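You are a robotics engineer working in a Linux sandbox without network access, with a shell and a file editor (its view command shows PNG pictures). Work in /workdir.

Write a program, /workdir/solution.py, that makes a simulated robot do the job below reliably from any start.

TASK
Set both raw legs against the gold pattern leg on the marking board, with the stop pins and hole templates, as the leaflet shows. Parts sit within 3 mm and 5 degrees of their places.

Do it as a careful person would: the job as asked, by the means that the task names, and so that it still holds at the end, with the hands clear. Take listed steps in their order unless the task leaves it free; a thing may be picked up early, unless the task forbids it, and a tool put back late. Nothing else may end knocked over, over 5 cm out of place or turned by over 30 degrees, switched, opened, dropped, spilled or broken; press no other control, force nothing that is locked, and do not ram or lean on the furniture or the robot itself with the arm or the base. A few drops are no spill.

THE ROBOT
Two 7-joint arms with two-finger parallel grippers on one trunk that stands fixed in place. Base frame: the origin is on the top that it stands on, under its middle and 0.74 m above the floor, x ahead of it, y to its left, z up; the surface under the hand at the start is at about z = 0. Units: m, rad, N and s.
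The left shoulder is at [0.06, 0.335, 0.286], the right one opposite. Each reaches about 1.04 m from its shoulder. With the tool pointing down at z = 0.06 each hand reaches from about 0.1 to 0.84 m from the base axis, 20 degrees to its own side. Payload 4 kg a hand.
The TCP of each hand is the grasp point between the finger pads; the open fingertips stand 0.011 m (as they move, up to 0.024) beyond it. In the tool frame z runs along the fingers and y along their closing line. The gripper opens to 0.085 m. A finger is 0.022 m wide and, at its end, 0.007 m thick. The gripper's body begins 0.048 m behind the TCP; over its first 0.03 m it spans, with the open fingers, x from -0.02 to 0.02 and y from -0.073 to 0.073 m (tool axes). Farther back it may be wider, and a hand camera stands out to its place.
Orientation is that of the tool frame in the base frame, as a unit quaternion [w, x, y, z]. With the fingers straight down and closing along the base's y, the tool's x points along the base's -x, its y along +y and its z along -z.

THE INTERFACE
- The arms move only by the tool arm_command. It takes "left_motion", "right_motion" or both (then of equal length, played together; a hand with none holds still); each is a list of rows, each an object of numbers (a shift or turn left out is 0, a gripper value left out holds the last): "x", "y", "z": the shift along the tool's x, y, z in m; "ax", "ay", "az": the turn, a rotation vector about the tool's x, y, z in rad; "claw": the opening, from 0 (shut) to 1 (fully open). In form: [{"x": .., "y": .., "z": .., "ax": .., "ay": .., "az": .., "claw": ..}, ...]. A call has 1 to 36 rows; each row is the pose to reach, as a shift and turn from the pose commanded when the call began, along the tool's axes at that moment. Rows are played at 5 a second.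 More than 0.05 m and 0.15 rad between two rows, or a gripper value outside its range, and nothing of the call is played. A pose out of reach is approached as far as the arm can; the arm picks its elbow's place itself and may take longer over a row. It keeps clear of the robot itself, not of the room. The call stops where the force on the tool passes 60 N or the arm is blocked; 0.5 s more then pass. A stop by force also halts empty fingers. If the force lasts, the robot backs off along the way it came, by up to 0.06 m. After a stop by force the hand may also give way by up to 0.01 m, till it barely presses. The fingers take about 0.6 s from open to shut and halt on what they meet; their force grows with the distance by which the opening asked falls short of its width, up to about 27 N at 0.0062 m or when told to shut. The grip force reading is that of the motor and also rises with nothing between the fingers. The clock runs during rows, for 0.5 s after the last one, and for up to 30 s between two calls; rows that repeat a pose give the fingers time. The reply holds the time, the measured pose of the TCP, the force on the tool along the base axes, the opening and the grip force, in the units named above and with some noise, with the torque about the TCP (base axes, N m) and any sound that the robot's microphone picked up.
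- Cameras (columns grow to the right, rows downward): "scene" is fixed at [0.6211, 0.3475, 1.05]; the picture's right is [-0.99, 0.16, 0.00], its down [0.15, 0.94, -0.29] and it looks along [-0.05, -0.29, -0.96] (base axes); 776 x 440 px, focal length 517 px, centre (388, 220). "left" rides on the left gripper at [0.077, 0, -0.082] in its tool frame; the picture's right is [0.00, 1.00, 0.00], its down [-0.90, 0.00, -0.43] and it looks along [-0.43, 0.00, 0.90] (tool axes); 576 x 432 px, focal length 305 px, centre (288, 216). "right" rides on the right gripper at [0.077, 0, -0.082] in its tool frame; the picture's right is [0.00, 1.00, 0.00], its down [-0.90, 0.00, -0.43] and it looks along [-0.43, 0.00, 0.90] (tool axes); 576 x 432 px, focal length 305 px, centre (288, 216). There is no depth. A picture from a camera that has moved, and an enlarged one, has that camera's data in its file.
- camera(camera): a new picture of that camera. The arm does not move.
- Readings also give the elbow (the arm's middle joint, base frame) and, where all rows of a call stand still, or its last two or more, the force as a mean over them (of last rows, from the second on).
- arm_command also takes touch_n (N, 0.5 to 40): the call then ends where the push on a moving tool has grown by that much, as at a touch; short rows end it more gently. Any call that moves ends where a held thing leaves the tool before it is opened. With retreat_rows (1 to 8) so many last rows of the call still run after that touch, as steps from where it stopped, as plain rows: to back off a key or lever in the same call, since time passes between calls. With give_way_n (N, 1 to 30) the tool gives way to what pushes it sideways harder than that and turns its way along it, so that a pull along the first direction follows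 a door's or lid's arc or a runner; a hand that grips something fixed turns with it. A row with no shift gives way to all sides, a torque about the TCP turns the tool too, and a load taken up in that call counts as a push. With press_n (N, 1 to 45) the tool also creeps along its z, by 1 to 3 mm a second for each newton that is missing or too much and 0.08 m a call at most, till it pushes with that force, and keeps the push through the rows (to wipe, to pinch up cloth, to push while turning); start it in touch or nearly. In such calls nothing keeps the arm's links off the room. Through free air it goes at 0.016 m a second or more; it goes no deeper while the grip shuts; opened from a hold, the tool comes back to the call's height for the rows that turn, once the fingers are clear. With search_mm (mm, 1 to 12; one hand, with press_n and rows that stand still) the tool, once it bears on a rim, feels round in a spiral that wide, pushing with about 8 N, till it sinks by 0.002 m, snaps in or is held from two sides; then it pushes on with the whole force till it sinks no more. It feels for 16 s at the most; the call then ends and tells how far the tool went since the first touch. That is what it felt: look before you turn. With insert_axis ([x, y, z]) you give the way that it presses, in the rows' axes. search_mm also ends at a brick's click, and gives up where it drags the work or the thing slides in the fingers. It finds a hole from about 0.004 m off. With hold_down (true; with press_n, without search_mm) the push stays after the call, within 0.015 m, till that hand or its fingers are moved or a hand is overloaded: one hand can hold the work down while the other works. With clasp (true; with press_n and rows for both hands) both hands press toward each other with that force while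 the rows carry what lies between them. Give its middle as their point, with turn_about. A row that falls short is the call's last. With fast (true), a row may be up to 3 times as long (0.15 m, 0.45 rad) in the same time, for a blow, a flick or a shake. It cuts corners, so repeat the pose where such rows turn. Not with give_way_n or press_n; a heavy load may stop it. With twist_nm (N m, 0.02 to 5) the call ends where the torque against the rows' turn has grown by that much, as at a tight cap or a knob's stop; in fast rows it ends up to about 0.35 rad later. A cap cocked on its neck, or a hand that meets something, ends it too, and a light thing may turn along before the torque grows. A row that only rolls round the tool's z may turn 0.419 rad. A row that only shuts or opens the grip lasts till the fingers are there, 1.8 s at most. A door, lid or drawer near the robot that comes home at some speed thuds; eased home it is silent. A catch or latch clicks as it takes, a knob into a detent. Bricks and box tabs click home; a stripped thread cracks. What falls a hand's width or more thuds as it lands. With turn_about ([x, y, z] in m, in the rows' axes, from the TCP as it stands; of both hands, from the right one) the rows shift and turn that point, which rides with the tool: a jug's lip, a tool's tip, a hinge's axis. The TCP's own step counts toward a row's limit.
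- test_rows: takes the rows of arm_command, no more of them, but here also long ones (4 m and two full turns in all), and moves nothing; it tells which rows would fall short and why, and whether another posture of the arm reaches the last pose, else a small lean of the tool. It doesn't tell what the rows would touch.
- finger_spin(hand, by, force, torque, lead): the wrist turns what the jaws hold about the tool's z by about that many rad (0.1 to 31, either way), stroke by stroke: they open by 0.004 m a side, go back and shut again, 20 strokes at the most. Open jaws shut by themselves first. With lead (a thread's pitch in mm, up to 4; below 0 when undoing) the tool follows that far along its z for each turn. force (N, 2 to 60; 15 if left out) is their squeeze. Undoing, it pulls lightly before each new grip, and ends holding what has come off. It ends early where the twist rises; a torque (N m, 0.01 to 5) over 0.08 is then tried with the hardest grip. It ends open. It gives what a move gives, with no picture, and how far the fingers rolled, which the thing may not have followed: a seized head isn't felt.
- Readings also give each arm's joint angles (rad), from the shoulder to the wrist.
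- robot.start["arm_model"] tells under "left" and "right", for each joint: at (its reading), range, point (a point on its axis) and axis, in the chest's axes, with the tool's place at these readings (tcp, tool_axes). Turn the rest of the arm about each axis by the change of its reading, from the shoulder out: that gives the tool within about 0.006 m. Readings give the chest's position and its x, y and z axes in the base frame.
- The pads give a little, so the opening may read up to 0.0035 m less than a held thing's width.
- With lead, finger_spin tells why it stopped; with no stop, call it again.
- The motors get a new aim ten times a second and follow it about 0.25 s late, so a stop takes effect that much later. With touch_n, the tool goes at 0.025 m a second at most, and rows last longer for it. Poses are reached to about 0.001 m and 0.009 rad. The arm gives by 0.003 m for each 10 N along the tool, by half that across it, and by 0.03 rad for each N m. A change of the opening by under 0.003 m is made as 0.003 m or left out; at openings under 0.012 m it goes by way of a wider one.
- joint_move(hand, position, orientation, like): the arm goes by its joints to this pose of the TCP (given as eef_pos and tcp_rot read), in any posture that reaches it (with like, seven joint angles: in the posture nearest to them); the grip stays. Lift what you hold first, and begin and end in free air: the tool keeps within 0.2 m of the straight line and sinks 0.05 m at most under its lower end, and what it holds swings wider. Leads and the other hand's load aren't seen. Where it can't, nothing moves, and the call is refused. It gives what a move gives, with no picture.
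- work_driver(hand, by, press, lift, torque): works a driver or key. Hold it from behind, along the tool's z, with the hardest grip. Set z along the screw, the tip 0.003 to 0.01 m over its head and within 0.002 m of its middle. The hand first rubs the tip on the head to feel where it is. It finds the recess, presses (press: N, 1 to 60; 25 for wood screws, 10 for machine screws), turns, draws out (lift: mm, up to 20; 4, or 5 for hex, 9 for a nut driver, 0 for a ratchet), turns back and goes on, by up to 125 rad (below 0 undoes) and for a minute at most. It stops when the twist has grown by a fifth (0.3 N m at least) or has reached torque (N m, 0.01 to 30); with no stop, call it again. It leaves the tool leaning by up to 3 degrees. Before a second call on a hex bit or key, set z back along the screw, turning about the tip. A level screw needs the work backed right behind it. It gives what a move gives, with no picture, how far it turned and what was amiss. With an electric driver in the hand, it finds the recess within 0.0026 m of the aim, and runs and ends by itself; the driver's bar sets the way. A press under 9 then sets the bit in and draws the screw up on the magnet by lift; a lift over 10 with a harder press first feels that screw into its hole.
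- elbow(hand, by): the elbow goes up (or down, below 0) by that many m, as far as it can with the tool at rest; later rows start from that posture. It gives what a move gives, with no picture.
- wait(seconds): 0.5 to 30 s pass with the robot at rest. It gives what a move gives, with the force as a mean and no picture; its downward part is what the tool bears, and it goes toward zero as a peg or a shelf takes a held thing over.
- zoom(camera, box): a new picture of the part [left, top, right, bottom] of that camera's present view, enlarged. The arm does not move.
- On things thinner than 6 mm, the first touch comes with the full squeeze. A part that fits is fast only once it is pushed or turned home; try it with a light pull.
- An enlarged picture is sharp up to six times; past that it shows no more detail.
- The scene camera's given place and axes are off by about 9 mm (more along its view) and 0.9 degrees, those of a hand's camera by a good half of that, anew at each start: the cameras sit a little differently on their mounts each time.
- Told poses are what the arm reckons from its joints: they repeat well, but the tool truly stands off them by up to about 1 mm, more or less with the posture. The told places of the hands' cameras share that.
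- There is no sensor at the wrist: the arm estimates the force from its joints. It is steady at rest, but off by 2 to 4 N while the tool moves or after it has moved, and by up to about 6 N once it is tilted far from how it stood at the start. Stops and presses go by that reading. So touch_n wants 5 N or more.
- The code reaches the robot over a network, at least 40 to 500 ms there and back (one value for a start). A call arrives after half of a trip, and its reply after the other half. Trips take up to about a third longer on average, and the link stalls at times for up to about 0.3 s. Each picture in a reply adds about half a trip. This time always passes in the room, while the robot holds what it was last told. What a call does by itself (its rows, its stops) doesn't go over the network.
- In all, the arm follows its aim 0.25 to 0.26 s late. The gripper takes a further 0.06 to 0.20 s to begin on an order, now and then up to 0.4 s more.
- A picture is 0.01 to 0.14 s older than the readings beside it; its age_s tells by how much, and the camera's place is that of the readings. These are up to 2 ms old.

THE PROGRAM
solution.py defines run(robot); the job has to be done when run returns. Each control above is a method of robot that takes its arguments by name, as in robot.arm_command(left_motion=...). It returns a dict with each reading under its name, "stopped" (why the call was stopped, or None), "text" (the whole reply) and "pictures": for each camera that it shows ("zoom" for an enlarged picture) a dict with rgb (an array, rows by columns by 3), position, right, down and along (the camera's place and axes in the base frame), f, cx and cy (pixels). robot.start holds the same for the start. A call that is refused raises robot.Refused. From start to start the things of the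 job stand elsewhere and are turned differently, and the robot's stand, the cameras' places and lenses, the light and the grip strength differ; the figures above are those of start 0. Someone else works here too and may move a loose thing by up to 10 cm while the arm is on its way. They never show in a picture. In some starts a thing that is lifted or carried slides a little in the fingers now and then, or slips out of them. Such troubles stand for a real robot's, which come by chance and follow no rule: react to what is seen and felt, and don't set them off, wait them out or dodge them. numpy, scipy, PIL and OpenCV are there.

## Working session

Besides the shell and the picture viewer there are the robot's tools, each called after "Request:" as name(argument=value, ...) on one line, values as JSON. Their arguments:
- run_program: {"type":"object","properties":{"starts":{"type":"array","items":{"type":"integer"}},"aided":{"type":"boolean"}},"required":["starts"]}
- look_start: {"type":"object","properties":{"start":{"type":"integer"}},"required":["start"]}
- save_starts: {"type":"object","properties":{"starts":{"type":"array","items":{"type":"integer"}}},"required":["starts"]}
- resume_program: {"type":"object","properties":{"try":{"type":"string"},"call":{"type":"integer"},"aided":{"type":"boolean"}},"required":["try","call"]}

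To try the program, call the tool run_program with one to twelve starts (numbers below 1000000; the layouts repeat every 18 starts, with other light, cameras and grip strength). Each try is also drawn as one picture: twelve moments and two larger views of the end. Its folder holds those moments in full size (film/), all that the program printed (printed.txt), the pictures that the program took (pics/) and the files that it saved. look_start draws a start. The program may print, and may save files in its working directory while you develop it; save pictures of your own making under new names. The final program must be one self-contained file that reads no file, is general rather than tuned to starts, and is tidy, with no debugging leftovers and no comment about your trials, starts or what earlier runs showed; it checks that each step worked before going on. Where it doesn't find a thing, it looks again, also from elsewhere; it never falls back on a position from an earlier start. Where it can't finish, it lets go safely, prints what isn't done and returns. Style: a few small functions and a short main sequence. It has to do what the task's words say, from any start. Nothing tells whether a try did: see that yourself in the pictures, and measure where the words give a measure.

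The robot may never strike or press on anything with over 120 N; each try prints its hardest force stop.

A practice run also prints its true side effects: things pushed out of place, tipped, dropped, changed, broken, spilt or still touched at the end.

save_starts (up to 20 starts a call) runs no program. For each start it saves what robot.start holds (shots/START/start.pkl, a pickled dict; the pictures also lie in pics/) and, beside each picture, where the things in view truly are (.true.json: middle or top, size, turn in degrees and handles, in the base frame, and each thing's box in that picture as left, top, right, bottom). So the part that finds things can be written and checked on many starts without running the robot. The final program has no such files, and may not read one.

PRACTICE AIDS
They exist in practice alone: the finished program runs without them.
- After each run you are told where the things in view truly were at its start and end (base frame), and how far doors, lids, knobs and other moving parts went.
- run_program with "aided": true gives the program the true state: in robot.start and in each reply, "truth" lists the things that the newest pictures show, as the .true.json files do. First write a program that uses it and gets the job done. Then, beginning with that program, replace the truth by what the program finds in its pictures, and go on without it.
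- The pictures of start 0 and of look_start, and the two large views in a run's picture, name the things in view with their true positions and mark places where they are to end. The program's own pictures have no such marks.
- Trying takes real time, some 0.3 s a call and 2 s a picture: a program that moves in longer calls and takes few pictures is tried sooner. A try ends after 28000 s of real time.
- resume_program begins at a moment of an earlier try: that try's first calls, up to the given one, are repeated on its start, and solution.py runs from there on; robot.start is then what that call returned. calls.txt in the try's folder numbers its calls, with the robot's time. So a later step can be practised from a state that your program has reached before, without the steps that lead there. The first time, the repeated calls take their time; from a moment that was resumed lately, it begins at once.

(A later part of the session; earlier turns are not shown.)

View /workdir/v/sheet0.png

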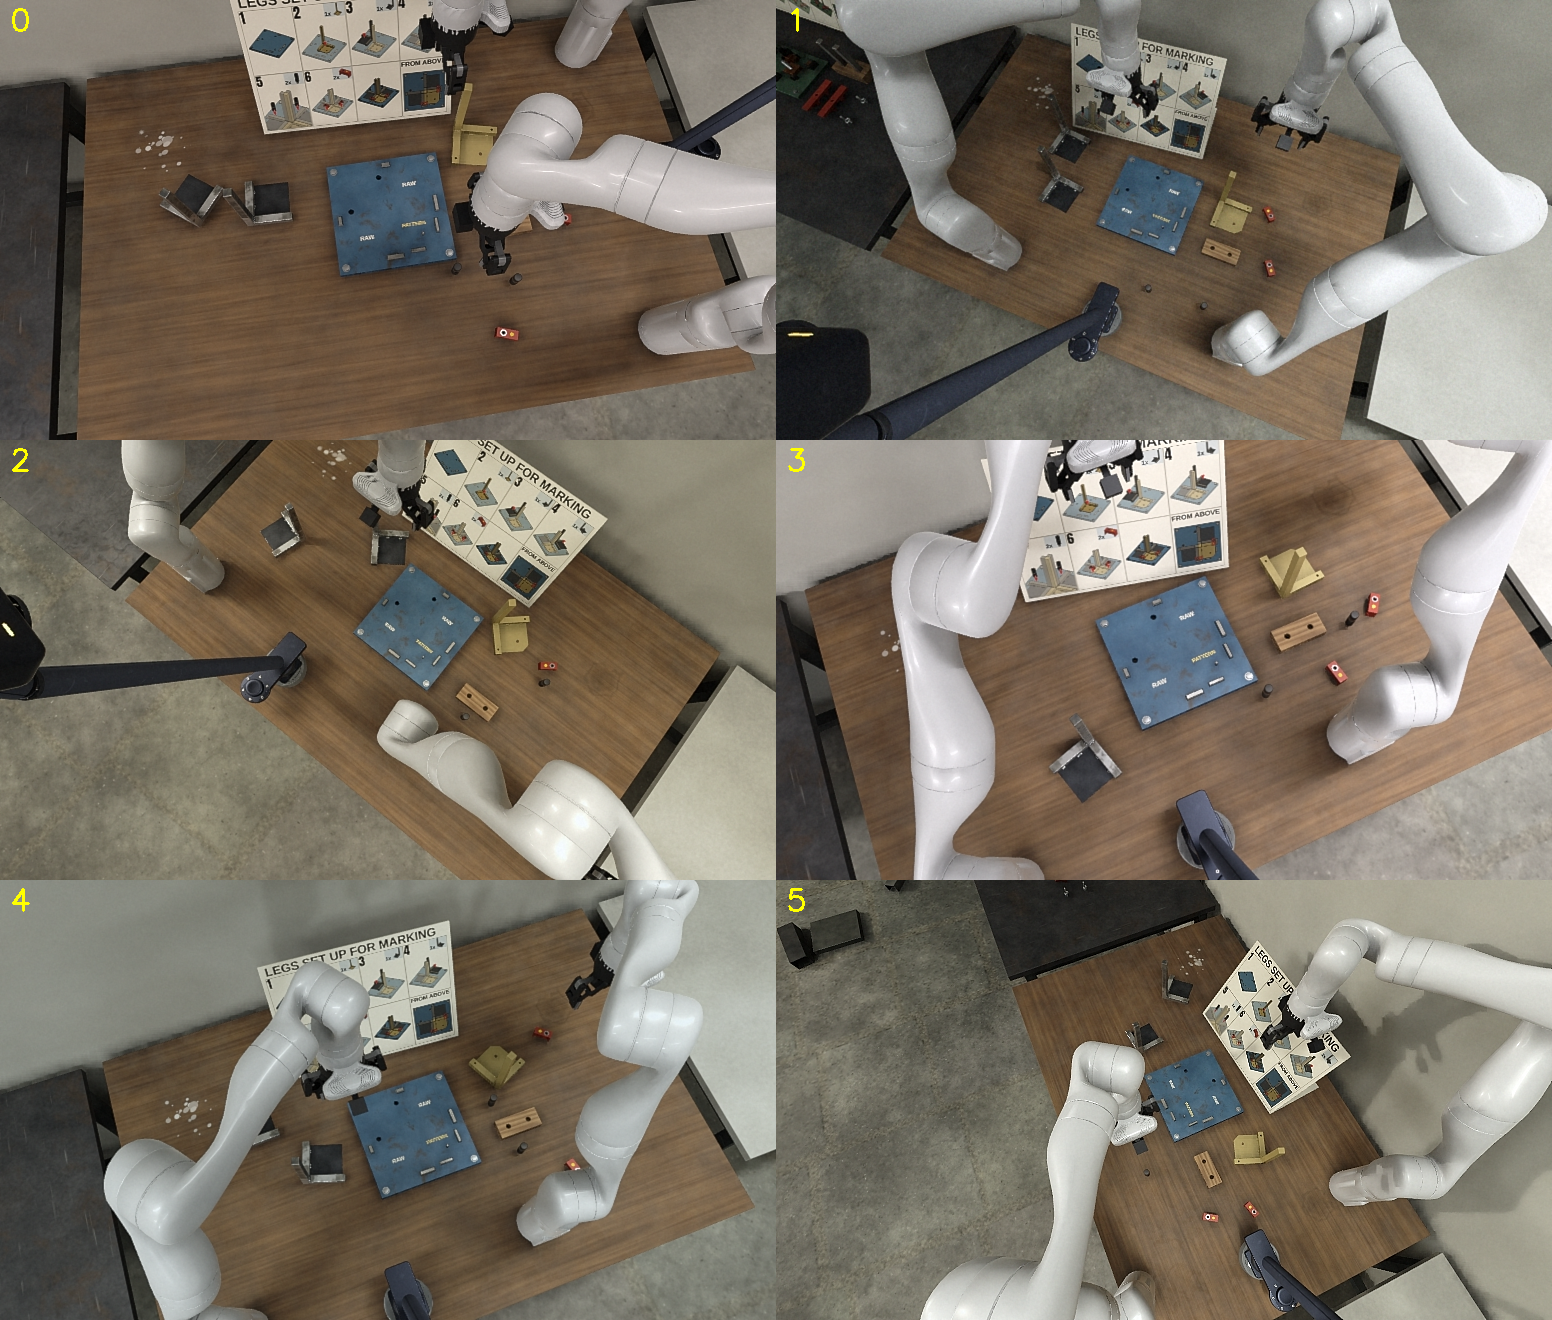

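View /workdir/v/sheet1.png

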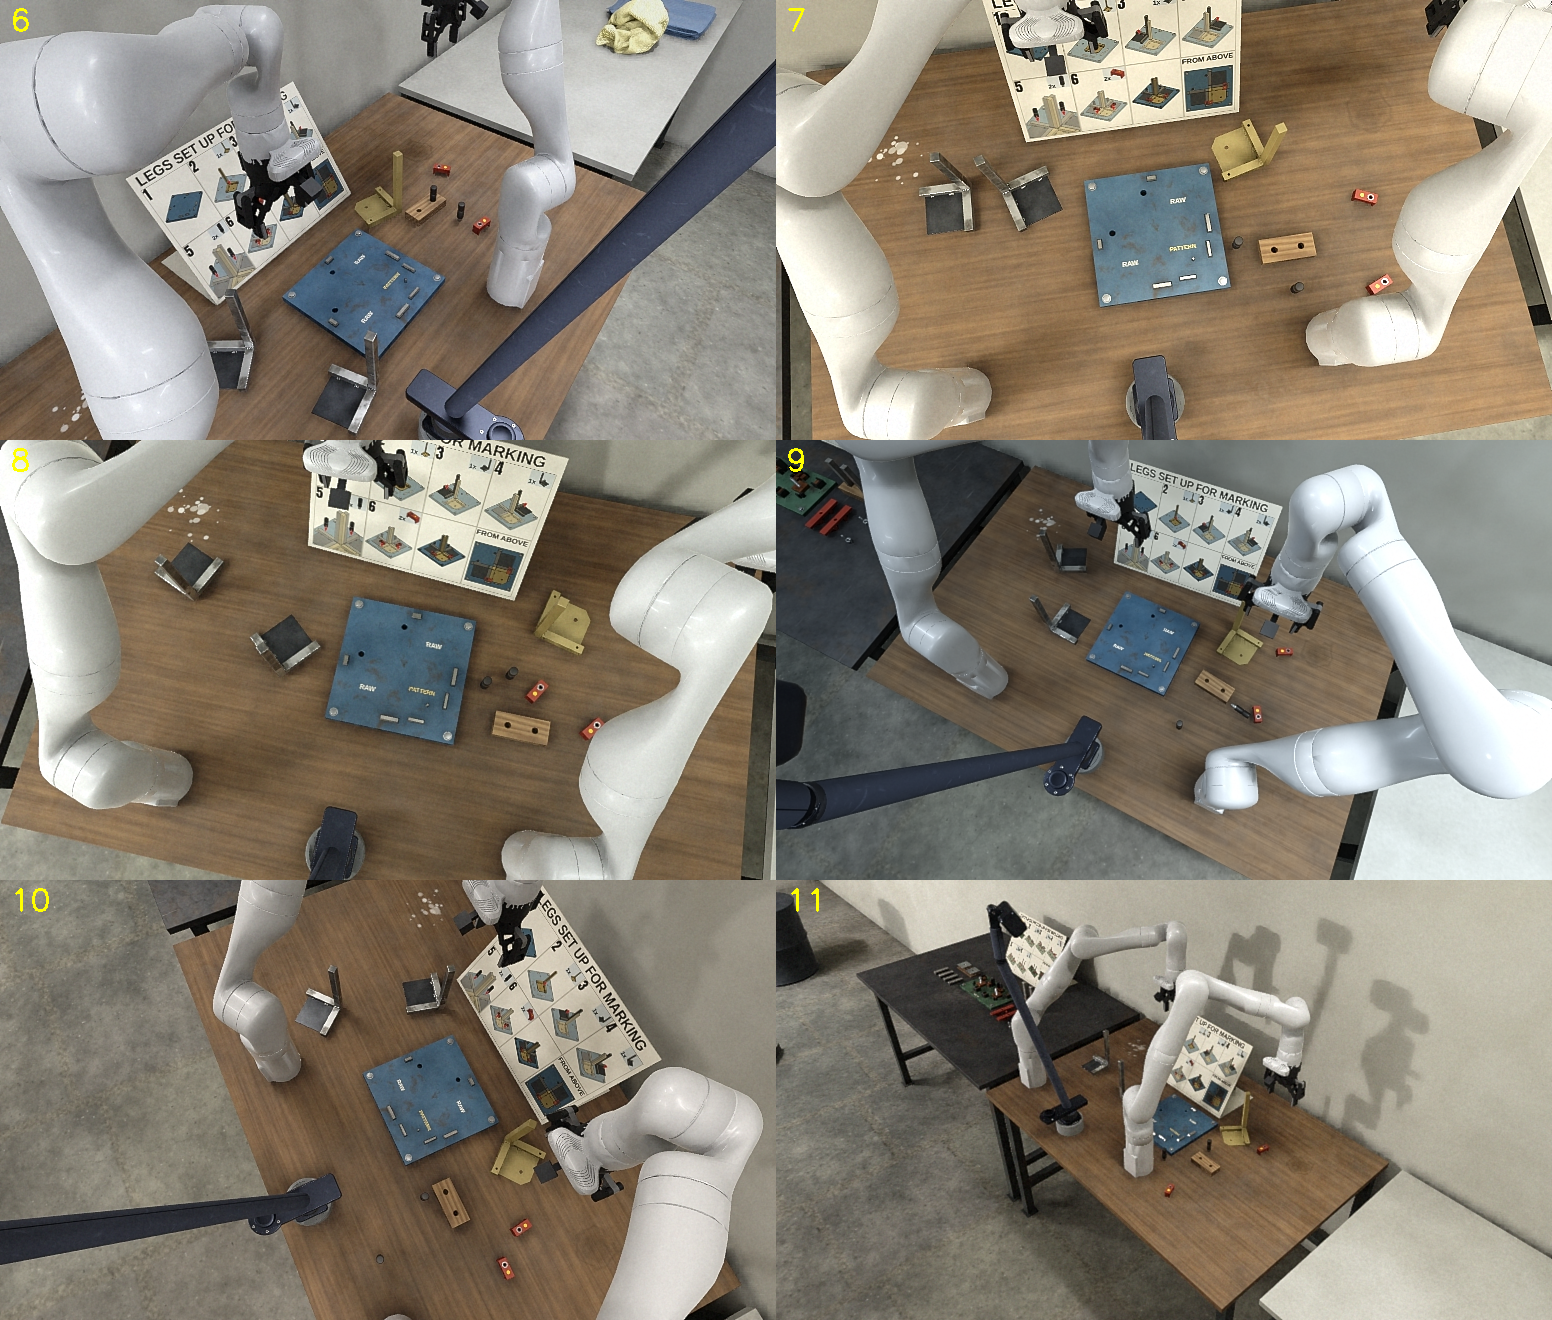

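View /workdir/v/sheet2.png

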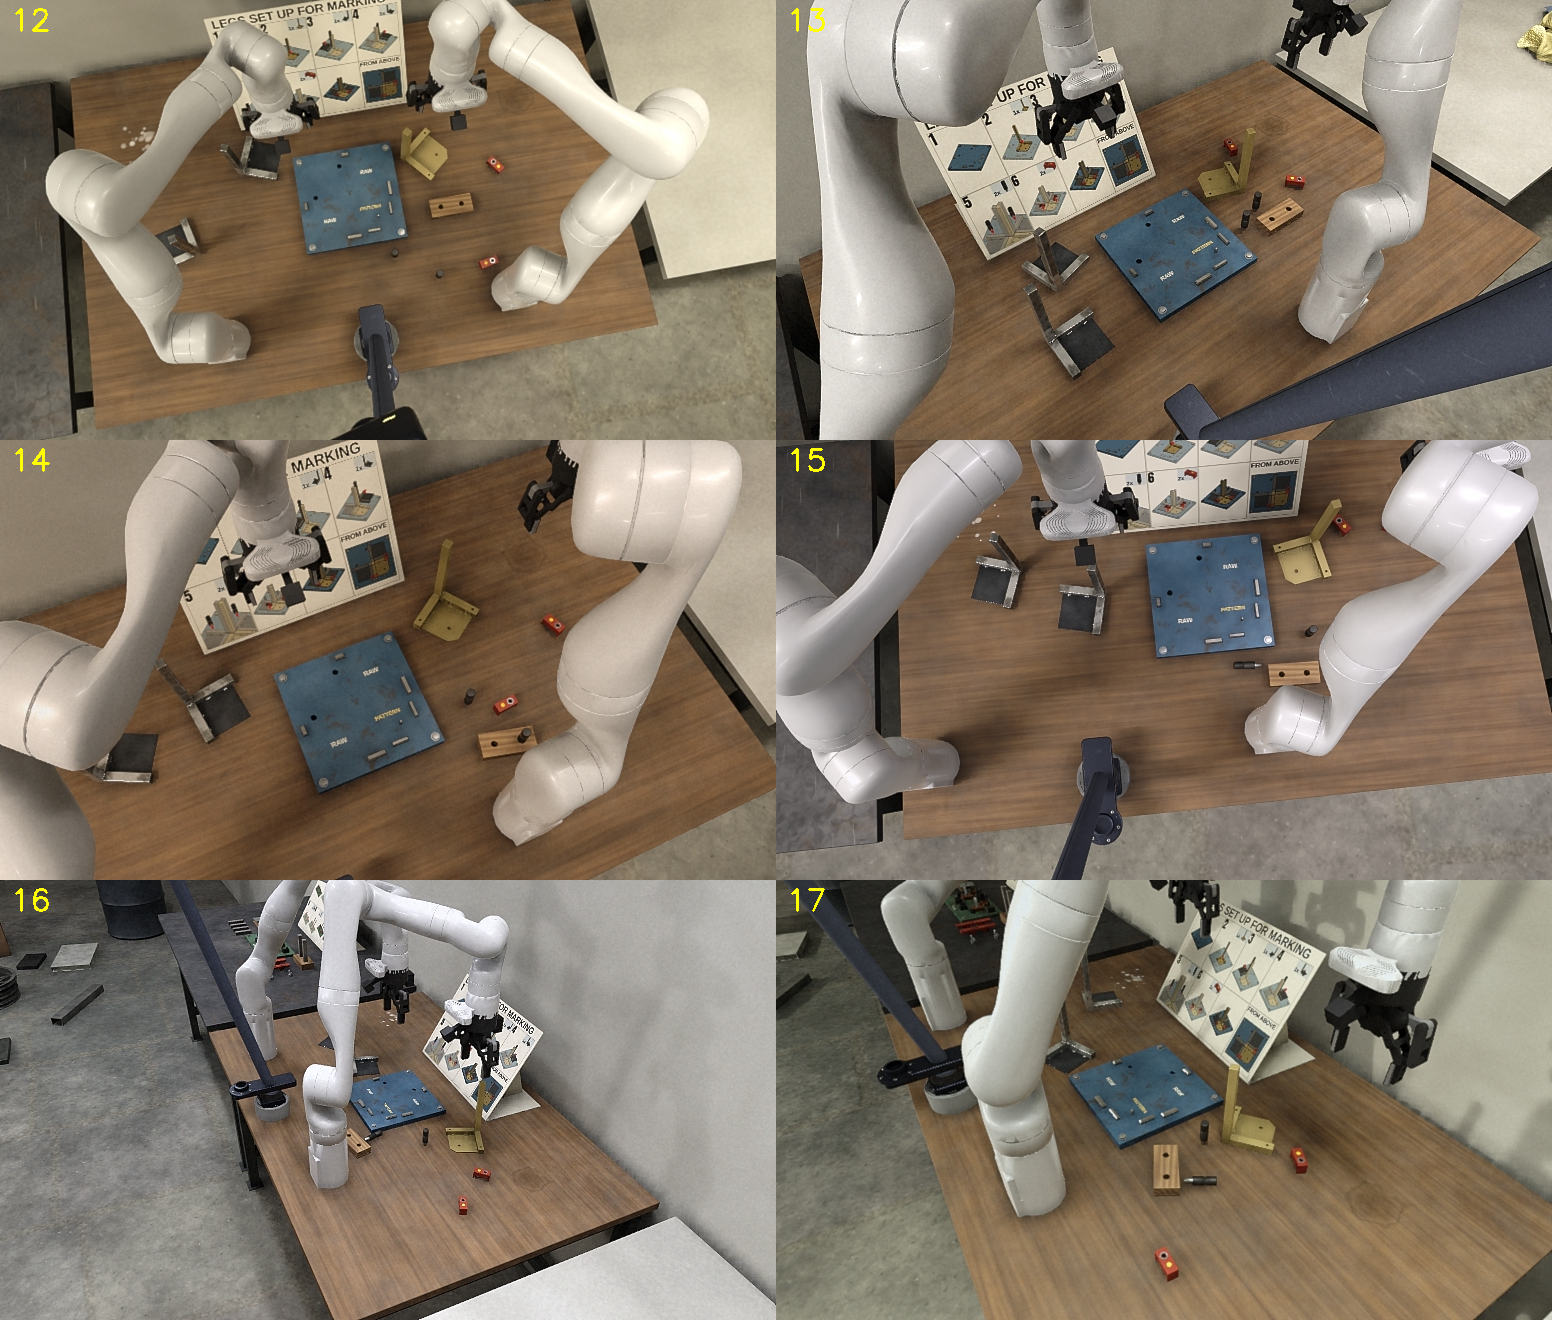

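```bash
cd /workdir; cat > base.py <<'E'
import numpy as np, cv2, pickle
from scipy.spatial.transform import Rotation as Rot
def q2R(q): return Rot.from_quat([q[1],q[2],q[3],q[0]]).as_matrix()
def R2q(R):
    x,y,z,w=Rot.from_matrix(R).as_quat(); return [float(w),float(x),float(y),float(z)]
def Rz(a): return Rot.from_rotvec([0,0,a]).as_matrix()
def Ry(a): return Rot.from_rotvec([0,a,0]).as_matrix()
DOWN=np.diag([-1.,1,-1])
class Arm:
    def __init__(s,robot,name):
        s.r=robot; s.n=name; s.p=np.array(robot.start[name+'_eef_pos']); s.R=q2R(robot.start[name+'_tcp_rot'])
    def go(s,p,R=None,claw=None,step=0.045,**kw):
        R=s.R if R is None else R
        p=np.array(p,float)
        while True:
            d=s.R.T@(p-s.p); rv=Rot.from_matrix(s.R.T@R).as_rotvec()
            n=int(max(1,np.ceil(np.linalg.norm(d)/step),np.ceil(np.linalg.norm(rv)/0.14)))
            m=min(n,35)
            rows=[]
            for i in range(1,m+1):
                f=i/n
                row=dict(zip(('x','y','z','ax','ay','az'),[float(v) for v in np.r_[d*f,rv*f]]))
                if claw is not None: row['claw']=claw
                rows.append(row)
            rows.append(rows[-1])
            rep=s.r.arm_command(**{s.n+'_motion':rows},**kw)
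            s.p=s.p+s.R@d*m/n; s.R=s.R@Rot.from_rotvec(rv*m/n).as_matrix()
            if m==n: return rep
def save(name,pic):
    cv2.imwrite(name+'.png',pic['rgb'][:,:,::-1]); pickle.dump(pic,open(name+'.pkl','wb'))
E
cat base.py > solution.py; cat >> solution.py <<'E'
def run(robot):
    L=Arm(robot,'left'); R=Arm(robot,'right')
    print(robot.start.get('truth'))
    r=L.go([0.40,0.35,0.35]); print(r['text']); print(r.keys(), r['pictures'].keys())
    r=R.go([0.40,-0.45,0.33])
    r=robot.camera(camera='scene'); save('s0',r['pictures']['scene']); print(r['text'])
    for i,b in enumerate([(200,0,480,150),(225,0,355,75),(345,0,475,75),(235,65,355,145),(345,50,470,130),(300,150,470,310),(420,110,520,190),(130,140,300,240),(440,170,640,310)]):
        r=robot.zoom(camera='scene',box=list(b)); save(f'z{i}',r['pictures']['zoom']); print({k:v if k!='rgb' else v.shape for k,v in r['pictures']['zoom'].items()})
    r=R.go([0.42,-0.03,0.27],Ry(-0.6)@DOWN); print(r['text'])
    r=robot.camera(camera='right'); save('r0',r['pictures']['right'])
    k=0
    for y in (0,108,216):
      for x in (0,144,288):
        r=robot.zoom(camera='right',box=[x,y,x+288,y+216]); save(f'rz{k}',r['pictures']['zoom']); k+=1
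    print(r['text'])
E
```

```text
(no output)
```

Request:
run_program(starts=[7], aided=true)

```text
start 7: the program ran to its end; ended at 13 s after 23 calls; force stops 0; side effects: none; picture: runs/003_start7/film.png
truly, at the start (base frame, m): gold pattern leg middle [0.434, -0.224, 0.089], turned 14.0 degrees; raw leg middle [0.397, 0.175, 0.089], turned -163.0 degrees; stop pin middle [0.25, -0.189, 0.028], turned 111.0 degrees; hole template middle [0.139, -0.434, 0.011], turned 23.0 degrees; raw leg middle [0.4, 0.337, 0.089], turned 89.0 degrees; stop pin middle [0.154, -0.279, 0.028], turned -127.0 degrees; hole template middle [0.304, -0.445, 0.011], turned -24.0 degrees; leaflet middle [0.61, -0.033, 0.133], turned -90.0 degrees
truly, at the end (base frame, m): gold pattern leg middle [0.434, -0.224, 0.089], turned 14.0 degrees; raw leg middle [0.397, 0.175, 0.089], turned -163.0 degrees; stop pin middle [0.25, -0.189, 0.028], turned 111.0 degrees; hole template middle [0.139, -0.434, 0.011], turned 23.0 degrees; raw leg middle [0.4, 0.337, 0.089], turned 89.0 degrees; stop pin middle [0.154, -0.279, 0.028], turned -127.0 degrees; hole template middle [0.304, -0.445, 0.011], turned -24.0 degrees; leaflet middle [0.61, -0.033, 0.133], turned -90.0 degrees; pin block middle [0.23, -0.28, 0.011], turned -90.0 degrees
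36]), 'along': array([ 0.2311, -0.0346, -0.9723]), 'f': 3546.1, 'cx': 258.9, 'cy': 1290.7, 'age_s': 0.027, 'rgb': (440, 776, 3)}
{'position': array([ 0.0607, -0.0088,  1.1217]), 'right': array([-0.1479, -0.989 ,  0.    ]), 'down': array([-0.9616,  0.1438, -0.2336]), 'along': array([ 0.2311, -0.0346, -0.9723]), 'f': 3324.4, 'cx': 899.5, 'cy': 852.5, 'age_s': 0.031, 'rgb': (440, 776, 3)}
{'position': array([ 0.0607, -0.0088,  1.1217]), 'right': array([-0.1479, -0.989 ,  0.    ]), 'down': array([-0.9616,  0.1438, -0.2336]), 'along': array([ 0.2311, -0.0346, -0.9723]), 'f': 3324.4, 'cx': 280.8, 'cy': 935.0, 'age_s': 0.044, 'rgb': (440, 776, 3)}
{'position': array([ 0.0607, -0.0088,  1.1217]), 'right': array([-0.1479, -0.989 ,  0.    ]), 'down': array([-0.9616,  0.1438, -0.2336]), 'along': array([ 0.2311, -0.0346, -0.9723]), 'f': 1662.2, 'cx': 396.2, 'cy': 192.5, 'age_s': 0.048, 'rgb': (440, 776, 3)}
{'position': array([ 0.0607, -0.0088,  1.1217]), 'right': array([-0.1479, -0.989 ,  0.    ]), 'down': array([-0.9616,  0.1438, -0.2336]), 'along': array([ 0.2311, -0.0346, -0.9723]), 'f': 3324.4, 'cx': -63.0, 'cy': 605.0, 'age_s': 0.042, 'rgb': (440, 776, 3)}
{'position': array([ 0.0607, -0.0088,  1.1217]), 'right': array([-0.1479, -0.989 ,  0.    ]), 'down': array([-0.9616,  0.1438, -0.2336]), 'along': array([ 0.2311, -0.0346, -0.9723]), 'f': 2659.6, 'cx': 1149.2, 'cy': 352.0, 'age_s': 0.035, 'rgb': (440, 776, 3)}
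{'position': array([ 0.0607, -0.0088,  1.1217]), 'right': array([-0.1479, -0.989 ,  0.    ]), 'down': array([-0.9616,  0.1438, -0.2336]), 'along': array([ 0.2311, -0.0346, -0.9723]), 'f': 1899.7, 'cx': -89.7, 'cy': 157.1, 'age_s': 0.029, 'rgb': (440, 776, 3)}
time: 11.6
left_eef_pos: [0.3999, 0.35, 0.3502]
left_tcp_rot: [0.0, 0.0, 1.0, 0.0]
left_force: [0.0, 0.9, 0.9]
left_moment: [0.03, -0.04, -0.07]
left_finger_gap: 0.0852
left_grasp_force: 0.1
left_joint angles: [-0.915, 0.155, -0.986, 1.623, 0.131, 1.433, 3.058]
left_elbow: [0.09, 0.3829, 0.702]
right_eef_pos: [0.4192, -0.0295, 0.2693]
right_tcp_rot: [0.296, 0.0, 0.955, 0.001]
right_force: [1.9, -0.9, 0.5]
right_moment: [0.15, 0.33, 0.21]
right_finger_gap: 0.0852
right_grasp_force: 0.1
right_joint angles: [1.724, 1.417, 2.347, 1.962, -1.311, 1.642, -2.763]
right_elbow: [0.0122, 0.084, 0.3462]
right joints allow a turn about the tool's z of: [0.349, -0.349]
chest position: [-0.0, 0.0, 0.2858]
chest axes: [[1.0, 0.0, 0.0], [0.0, 1.0, 0.0], [0.0, 0.0, 1.0]]
2.00 times; it has an f, cx and cy of its own
```

```bash
cd /workdir; ls -R runs/003_start7; cat runs/003_start7/calls.txt; head -c 3500 runs/003_start7/printed.txt
```

```text
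runs/003_start7:
calls.txt
film
film.png
pics
printed.txt
r0.pkl
r0.png
rz0.pkl
rz0.png
rz1.pkl
rz1.png
rz2.pkl
rz2.png
rz3.pkl
rz3.png
rz4.pkl
rz4.png
rz5.pkl
rz5.png
rz6.pkl
rz6.png
rz7.pkl
rz7.png
rz8.pkl
rz8.png
s0.pkl
s0.png
solution.py
z0.pkl
z0.png
z1.pkl
z1.png
z2.pkl
z2.png
z3.pkl
z3.png
z4.pkl
z4.png
z5.pkl
z5.png
z6.pkl
z6.png
z7.pkl
z7.png
z8.pkl
z8.png

runs/003_start7/film:
00_0s.png
01_0s.png
02_4s.png
03_4s.png
04_4s.png
05_4s.png
06_12s.png
07_12s.png
08_12s.png
09_12s.png
10_13s.png
11_13s.png

runs/003_start7/pics:
000_left.json
000_left.png
000_right.json
000_right.png
000_scene.json
000_scene.png
003_scene.json
003_scene.png
004_zoom.json
004_zoom.png
005_zoom.json
005_zoom.png
006_zoom.json
006_zoom.png
007_zoom.json
007_zoom.png
008_zoom.json
008_zoom.png
009_zoom.json
009_zoom.png
010_zoom.json
010_zoom.png
011_zoom.json
011_zoom.png
012_zoom.json
012_zoom.png
015_right.json
015_right.png
016_zoom.json
016_zoom.png
017_zoom.json
017_zoom.png
018_zoom.json
018_zoom.png
019_zoom.json
019_zoom.png
020_zoom.json
020_zoom.png
021_zoom.json
021_zoom.png
022_zoom.json
022_zoom.png
023_zoom.json
023_zoom.png
024_zoom.json
024_zoom.png
1 2.9 s arm_command
2 4.3 s arm_command
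3 4.4 s camera
4 4.5 s zoom
5 4.7 s zoom
6 4.9 s zoom
7 5.0 s zoom
8 5.2 s zoom
9 5.4 s zoom
10 5.6 s zoom
11 5.7 s zoom
12 5.9 s zoom
13 11.6 s arm_command
14 11.7 s camera
15 11.9 s zoom
16 12.0 s zoom
17 12.2 s zoom
18 12.4 s zoom
19 12.5 s zoom
20 12.7 s zoom
21 12.8 s zoom
22 13.0 s zoom
23 13.2 s zoom
[{'name': 'gold pattern leg', 'centre': [0.434, -0.224, 0.089], 'size': [0.096, 0.096, 0.178], 'yaw': 14.0, 'tilt': 0, 'foot_top_z': [0.0, 0.178]}, {'name': 'raw leg', 'centre': [0.397, 0.175, 0.089], 'size': [0.096, 0.096, 0.178], 'yaw': -163.0, 'tilt': 0, 'foot_top_z': [0.0, 0.178]}, {'name': 'stop pin', 'centre': [0.25, -0.189, 0.028], 'size': [0.016, 0.016, 0.056], 'yaw': 111.0, 'tilt': 0, 'foot_top_z': [0.0, 0.056]}, {'name': 'hole template', 'centre': [0.139, -0.434, 0.011], 'size': [0.018, 0.042, 0.022], 'yaw': 23.0, 'tilt': 0, 'foot_top_z': [0.0, 0.022]}, {'name': 'raw leg', 'centre': [0.4, 0.337, 0.089], 'size': [0.096, 0.096, 0.178], 'yaw': 89.0, 'tilt': 0, 'foot_top_z': [0.0, 0.178]}, {'name': 'stop pin', 'centre': [0.154, -0.279, 0.028], 'size': [0.016, 0.016, 0.056], 'yaw': -127.0, 'tilt': 0, 'foot_top_z': [0.0, 0.056]}, {'name': 'hole template', 'centre': [0.304, -0.445, 0.011], 'size': [0.018, 0.042, 0.022], 'yaw': -24.0, 'tilt': 0, 'foot_top_z': [0.0, 0.022]}, {'name': 'leaflet', 'centre': [0.61, -0.033, 0.133], 'size': [0.42, 0.193, 0.265], 'yaw': -90.0, 'tilt': 0, 'foot_top_z': [0.0, 0.265]}]
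time: 2.9
left_eef_pos: [0.3998, 0.3501, 0.3502]
left_tcp_rot: [0.0, 0.0, 1.0, 0.0]
left_force: [-0.1, 1.0, 0.9]
left_moment: [0.03, -0.05, -0.05]
left_finger_gap: 0.0852
left_grasp_force: 0.0
left_joint angles: [-0.918, 0.155, -0.988, 1.623, 0.131, 1.433, 3.06]
left_elbow: [0.09, 0.3829, 0.702]
right_eef_pos: [0.4834, -0.5438, 0.2974]
right_tcp_rot: [0.0, 0.0, 1.0, 0.0]
right_force: [0.0, 0.1, 0.4]
right_moment: [0.0, 0.07, 0.04]
right_finger_gap: 0.0852
right_grasp_force: 0.1
right_joint angles: [0.0, 0.464, 0.75, 1.393, -0.314, 1.407, -2.393]
right_elbow: [0.2522, -0.337, 0.6601]
left joints allow a turn about the tool's z of: [0.0, -6.109]
chest position: [-0.0, 0.0, 0.2858]
chest axes: [[1.0, 0.0, 0.0], [0.0, 1.0, 0.0], [0.0, 0.0, 1.0]]
dict_keys(['stopped', 'text', 'time', 'left_eef_pos', 'left_tcp_rot', 'left_force', 'left_moment', 'left_finger_gap', 'left_grasp_force', 'left_joint angles', 'left_elbow', 'right_eef_pos', 'right_tcp_rot', 'right_force', 'right_moment', 'right_finger_gap', 'right_grasp_force', 'right_joint angles', 'right_elbow', "left joints allow a turn about the tool's z of", 'chest position', 'chest axes', 'truth', 'pictures']) dict_keys([])
taken
{'position': array([ 0.0607, -0.0088,  1.1217]), 'right': array([-0.1479, -0.989 ,  0.    ]), 'down': array([-0.9616,  0.1438, -0.2336]), 'along': array([ 0.2311, -0.0346, -0.9723]), 'f': 1675.2, 'cx': 521.0, 'cy': 609.7, 'age_s': 0.03, 'rgb': (440, 776, 3)}
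{'position': array([ 0.0607, -0.0088,  1.1217]), 'right': array([-0.1479, -0.989 ,  0.    ]), 'down': array([-0.9616,  0.1438, -0.2336]), 'along': array([ 0.2311, -0.0346, -0.9723]), 'f': 3546.1, 'cx': 962.9, 'cy': 1290.7, 'age_s': 0.033, 'rgb': (440, 776, 3)}
{'position': array([ 0.0607, -0.0088,  1.1217]), 'right': array([-0.1479, -0.989 ,  0.    ]), 'down': array([-0.9616,  0.1438, -0.2336]), 'along': array([ 0.2311, -0.0346, -0.9723]), 'f': 3546.1, 'cx': 258.9, 'cy': 1290.7, 'age_s': 0.027, 'rgb': (440, 776, 3)}
{'position': array([ 0.0607, -0.0088,  1.1217]), 'right': array([-0.1479, -0.989 ,  0.    ]), 'down': array([-0.9616,  0.1438, -0.2336]), 'along': array([ 0.2311, -0.0346, -0.9723]), 'f': 3324.4, 'cx': 899.5, 'cy': 852.5, 'age_s': 0.031, 'rgb': (440, 776, 3)}
{'position': array([ 0.0607, -0.0088,  1.1217]), 'right': array([-0.1479, -0.989 ,  0.    ]), 'down': array([-0.9616,  0.1438, -0.2336]), '
```

View /workdir/runs/003_start7/film.png

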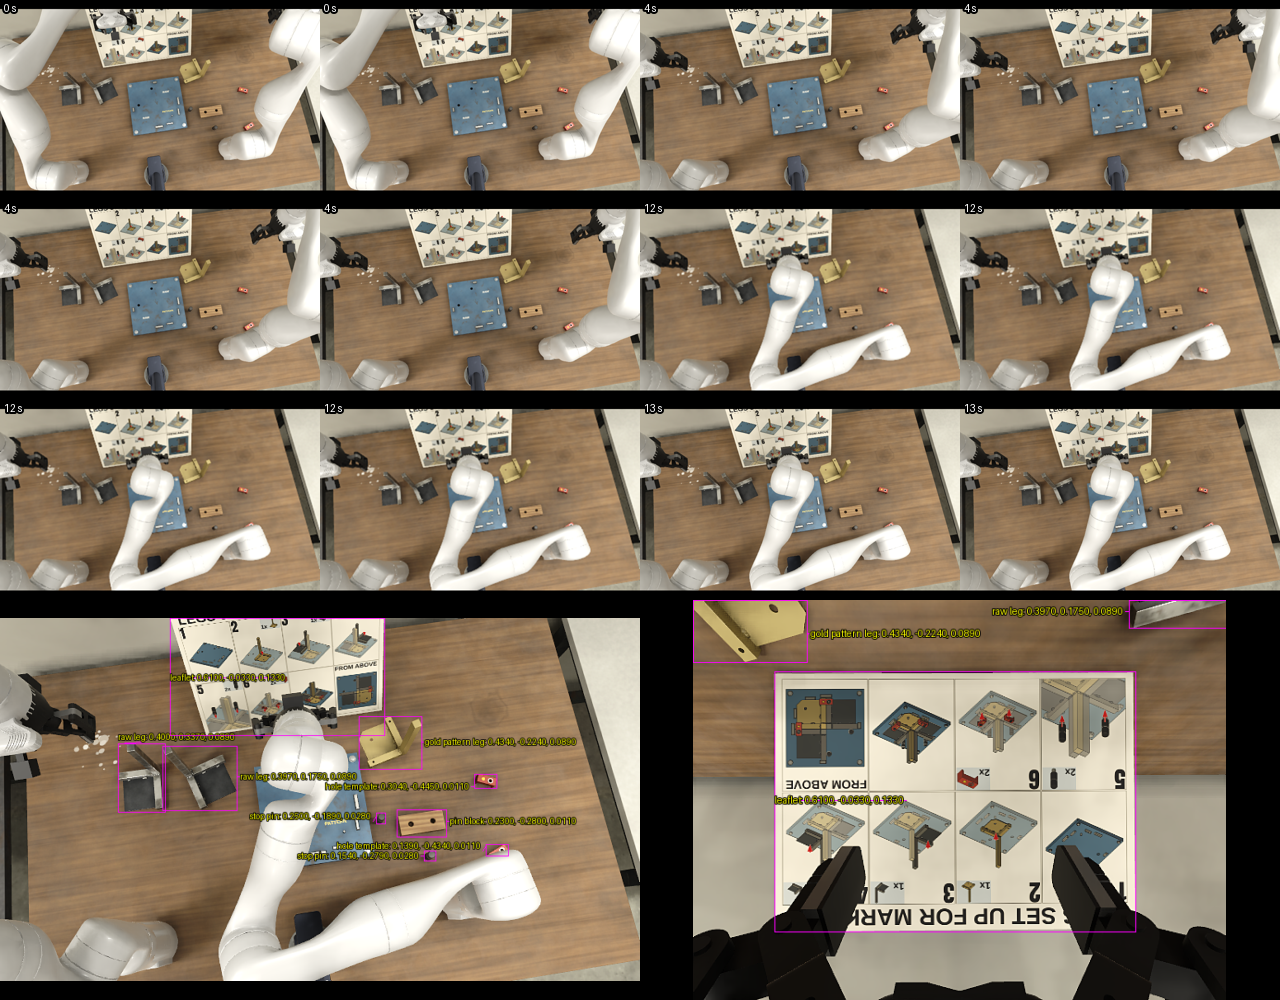

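```bash
cd /workdir/runs/003_start7; python3 -c "
import cv2,numpy as np
a=[cv2.imread(f'z{i}.png') for i in range(9)]
cv2.imwrite('/workdir/v/a.png',np.vstack([np.hstack(a[1:3]),np.hstack(a[3:5])]))
cv2.imwrite('/workdir/v/b.png',np.vstack([np.hstack(a[5:7]),np.hstack(a[7:9])]))
a=[cv2.imread(f'rz{i}.png') for i in (0,2,6,8)]
cv2.imwrite('/workdir/v/c.png',np.vstack([np.hstack(a[0:2]),np.hstack(a[2:4])])[::-1,::-1])
"
```

```text
(no output)
```

View /workdir/v/a.png

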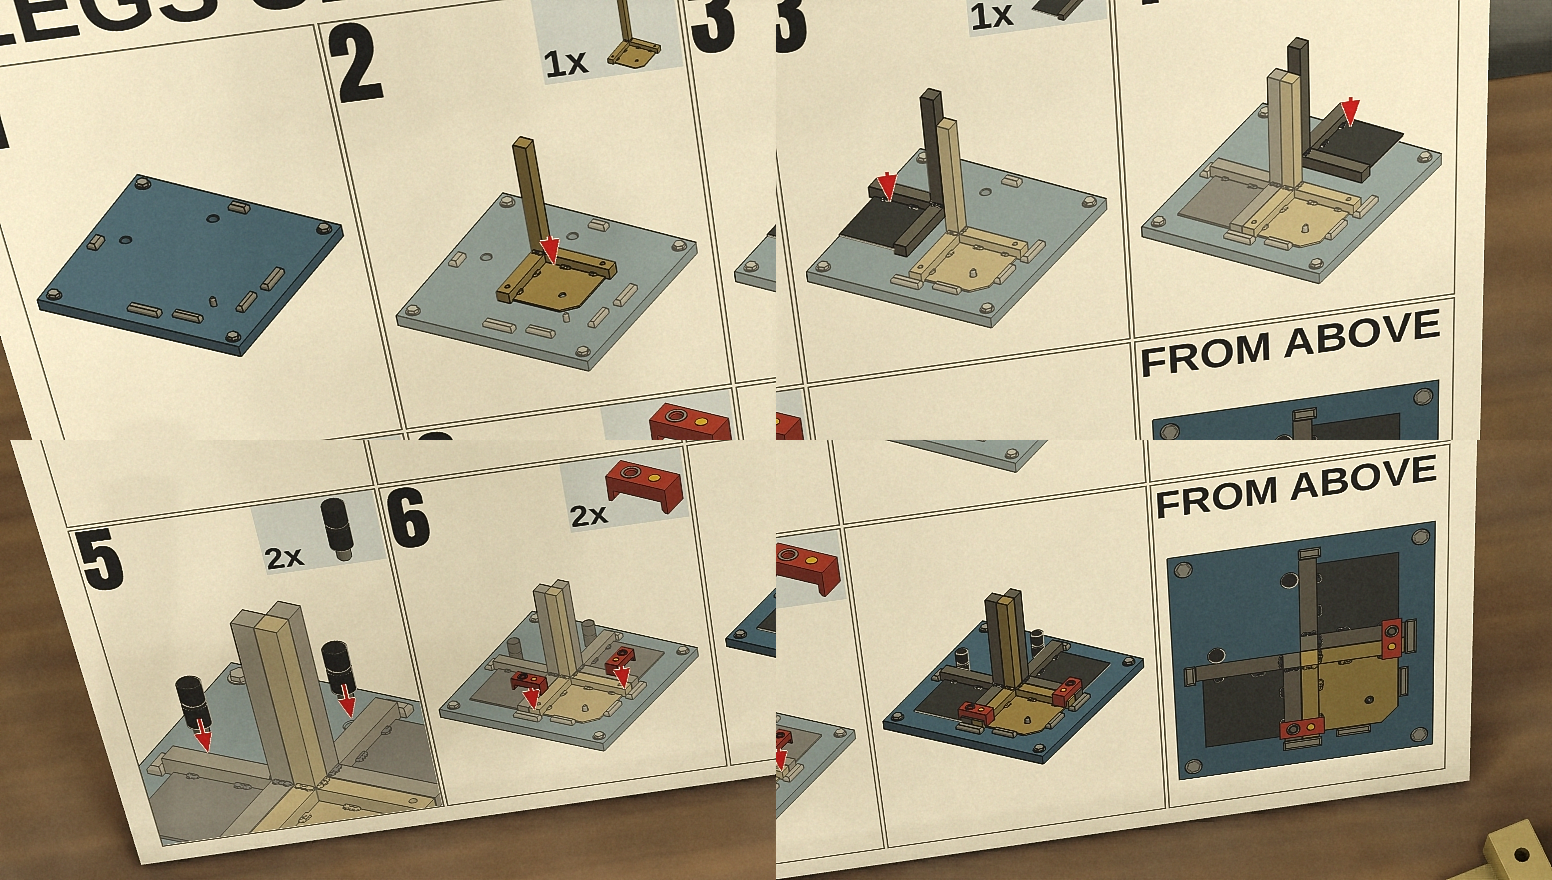

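View /workdir/v/b.png

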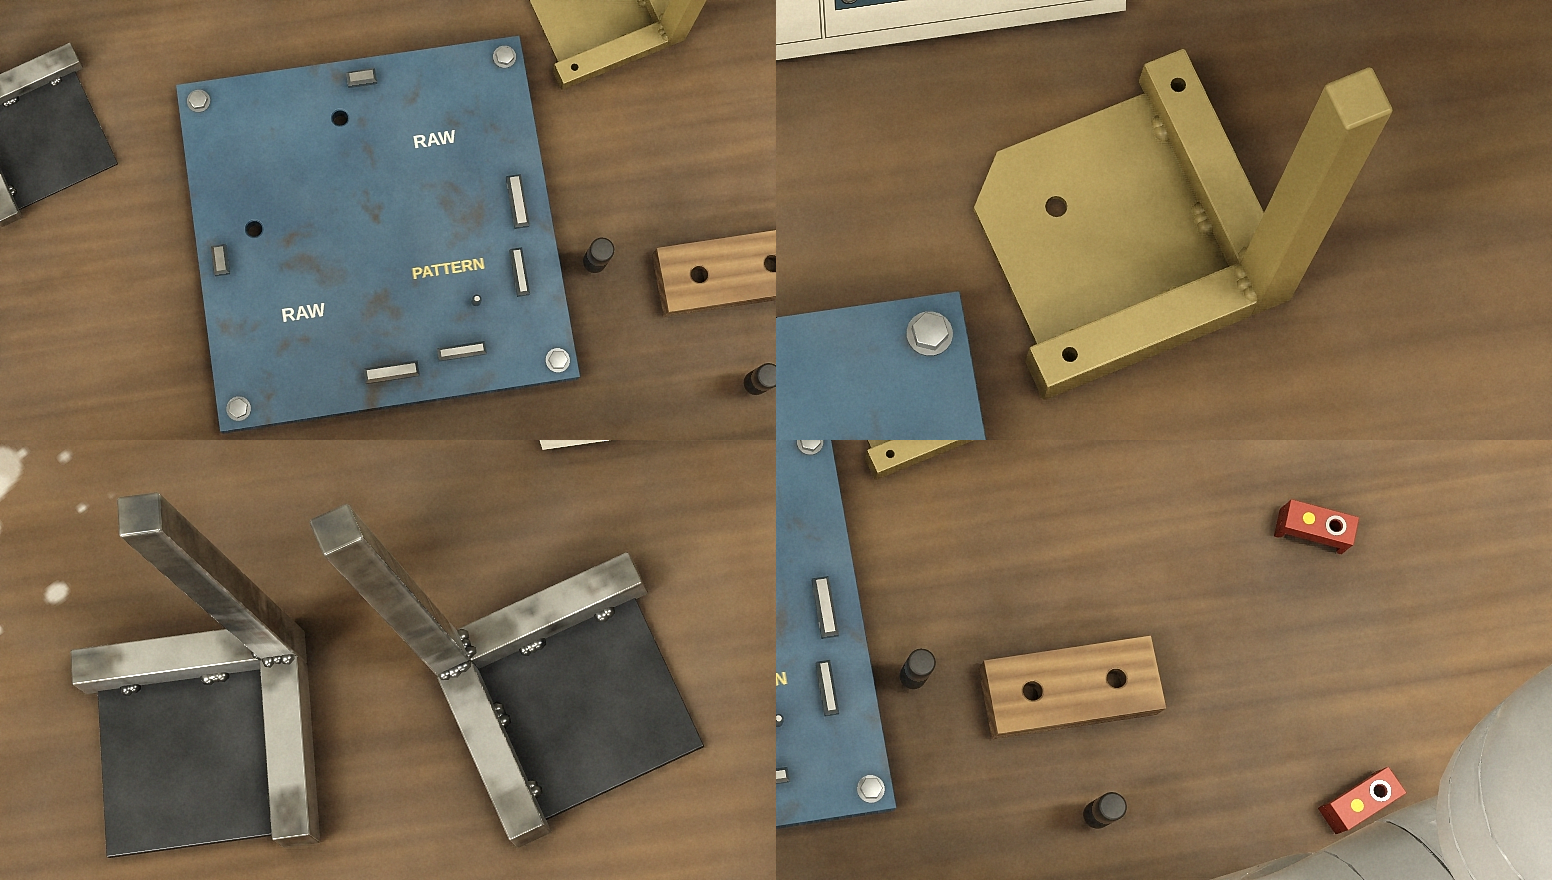

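```bash
cd /workdir
cat > kin.py <<'E'
class Kin:
    def __init__(s,start,name):
        m=start['arm_model'][name]
        s.q0=np.array(m['at']); s.lim=np.array(m['range'])
        c=np.array(start['chest position'])
        s.pt=np.array(m['point'])+c; s.ax=np.array(m['axis']); s.ax/=np.linalg.norm(s.ax,axis=1)[:,None]
        s.tcp=np.array(m['tcp'])+c; s.R0=Rot.from_matrix(np.array(m['tool_axes']).T).as_matrix()
    def fk(s,q):
        R=np.eye(3); t=np.zeros(3); P=[];A=[]
        Rs=Rot.from_rotvec(s.ax*(q-s.q0)[:,None]).as_matrix()
        for i in range(7):
            P.append(R@s.pt[i]+t); A.append(R@s.ax[i])
            t=t+R@(s.pt[i]-Rs[i]@s.pt[i]); R=R@Rs[i]
        return R@s.tcp+t,R@s.R0,np.array(P),np.array(A)
    def ik(s,p,R,q,w=None,it=60):
        q=np.array(q,float)
        w=np.ones(7) if w is None else w
        for _ in range(it):
            pp,RR,P,A=s.fk(q)
            e=np.r_[p-pp,0.3*Rot.from_matrix(R@RR.T).as_rotvec()]
            if np.linalg.norm(e)<1e-4: return q
            J=np.vstack([np.cross(A,pp-P).T,0.3*A.T])*w
            dq=w*(J.T@np.linalg.solve(J@J.T+1e-4*np.eye(6),e))
            q+=dq*min(1,0.4/np.abs(dq).max())
        return None
E
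cat base.py kin.py > t.py; cat >> t.py <<'E'
np.set_printoptions(precision=3,suppress=True)
d=pickle.load(open('shots/7/start.pkl','rb'))
for n in ('left','right'):
    k=Kin(d,n)
    print(n,k.fk(np.zeros(7)))
    print(k.fk(np.array([0,.5,0,1.5,0,np.pi-2,0]))[:2])
    print(k.fk(np.array([0.3,.5,0,1.5,0,np.pi-2,0.5]))[:2])
print(Kin(d,'right').fk(np.array([1.724, 1.417, 2.347, 1.962, -1.311, 1.642, -2.763]))[:2])
E
python3 t.py
```

```text
left (array([0.06 , 0.329, 1.33 ]), array([[-1., -0., -0.],
       [ 0., -1.,  0.],
       [-0.,  0.,  1.]]), array([[0.06 , 0.33 , 0.158],
       [0.06 , 0.335, 0.286],
       [0.06 , 0.342, 0.496],
       [0.06 , 0.335, 0.707],
       [0.06 , 0.329, 0.915],
       [0.06 , 0.329, 1.021],
       [0.06 , 0.329, 1.188]]), array([[ 0.,  0., -1.],
       [ 0.,  1.,  0.],
       [-0.,  0.,  1.],
       [ 0.,  1., -0.],
       [ 0.,  0.,  1.],
       [ 0.,  1., -0.],
       [-0.,  0.,  1.]]))
(array([0.548, 0.329, 0.215]), array([[ 1., -0.,  0.],
       [-0., -1.,  0.],
       [ 0., -0., -1.]]))
(array([0.525, 0.185, 0.215]), array([[ 0.697, -0.717,  0.   ],
       [-0.717, -0.697,  0.   ],
       [ 0.   , -0.   , -1.   ]]))
right (array([ 0.06 , -0.329,  1.331]), array([[-1.,  0., -0.],
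       [-0., -1.,  0.],
       [-0.,  0.,  1.]]), array([[ 0.06 , -0.33 ,  0.158],
       [ 0.06 , -0.335,  0.286],
       [ 0.06 , -0.342,  0.496],
       [ 0.06 , -0.335,  0.707],
       [ 0.06 , -0.329,  0.915],
       [ 0.06 , -0.329,  1.021],
       [ 0.06 , -0.329,  1.189]]), array([[ 0.,  0.,  1.],
       [-0.,  1.,  0.],
       [ 0.,  0., -1.],
       [-0.,  1., -0.],
       [ 0., -0., -1.],
       [-0.,  1., -0.],
       [ 0., -0., -1.]]))
(array([ 0.548, -0.329,  0.215]), array([[ 1.,  0.,  0.],
       [ 0., -1., -0.],
       [ 0.,  0., -1.]]))
(array([ 0.525, -0.185,  0.215]), array([[ 0.697,  0.717,  0.   ],
       [ 0.717, -0.697, -0.   ],
       [ 0.   ,  0.   , -1.   ]]))
(array([ 0.419, -0.03 ,  0.269]), array([[-0.825, -0.   ,  0.565],
       [ 0.001,  1.   ,  0.002],
       [-0.565,  0.002, -0.825]]))
```

Request:
save_starts(starts=[18,23,25,27,36,1000])

```text
shots/18: start.pkl, pics/000_scene.true.json, pics/000_right.true.json, pics/000_left.true.json
shots/23: start.pkl, pics/000_scene.true.json, pics/000_right.true.json, pics/000_left.true.json
shots/25: start.pkl, pics/000_scene.true.json, pics/000_right.true.json, pics/000_left.true.json
shots/27: start.pkl, pics/000_scene.true.json, pics/000_right.true.json, pics/000_left.true.json
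shots/36: start.pkl, pics/000_scene.true.json, pics/000_right.true.json, pics/000_left.true.json
shots/1000: start.pkl, pics/000_scene.true.json, pics/000_right.true.json, pics/000_left.true.json
```

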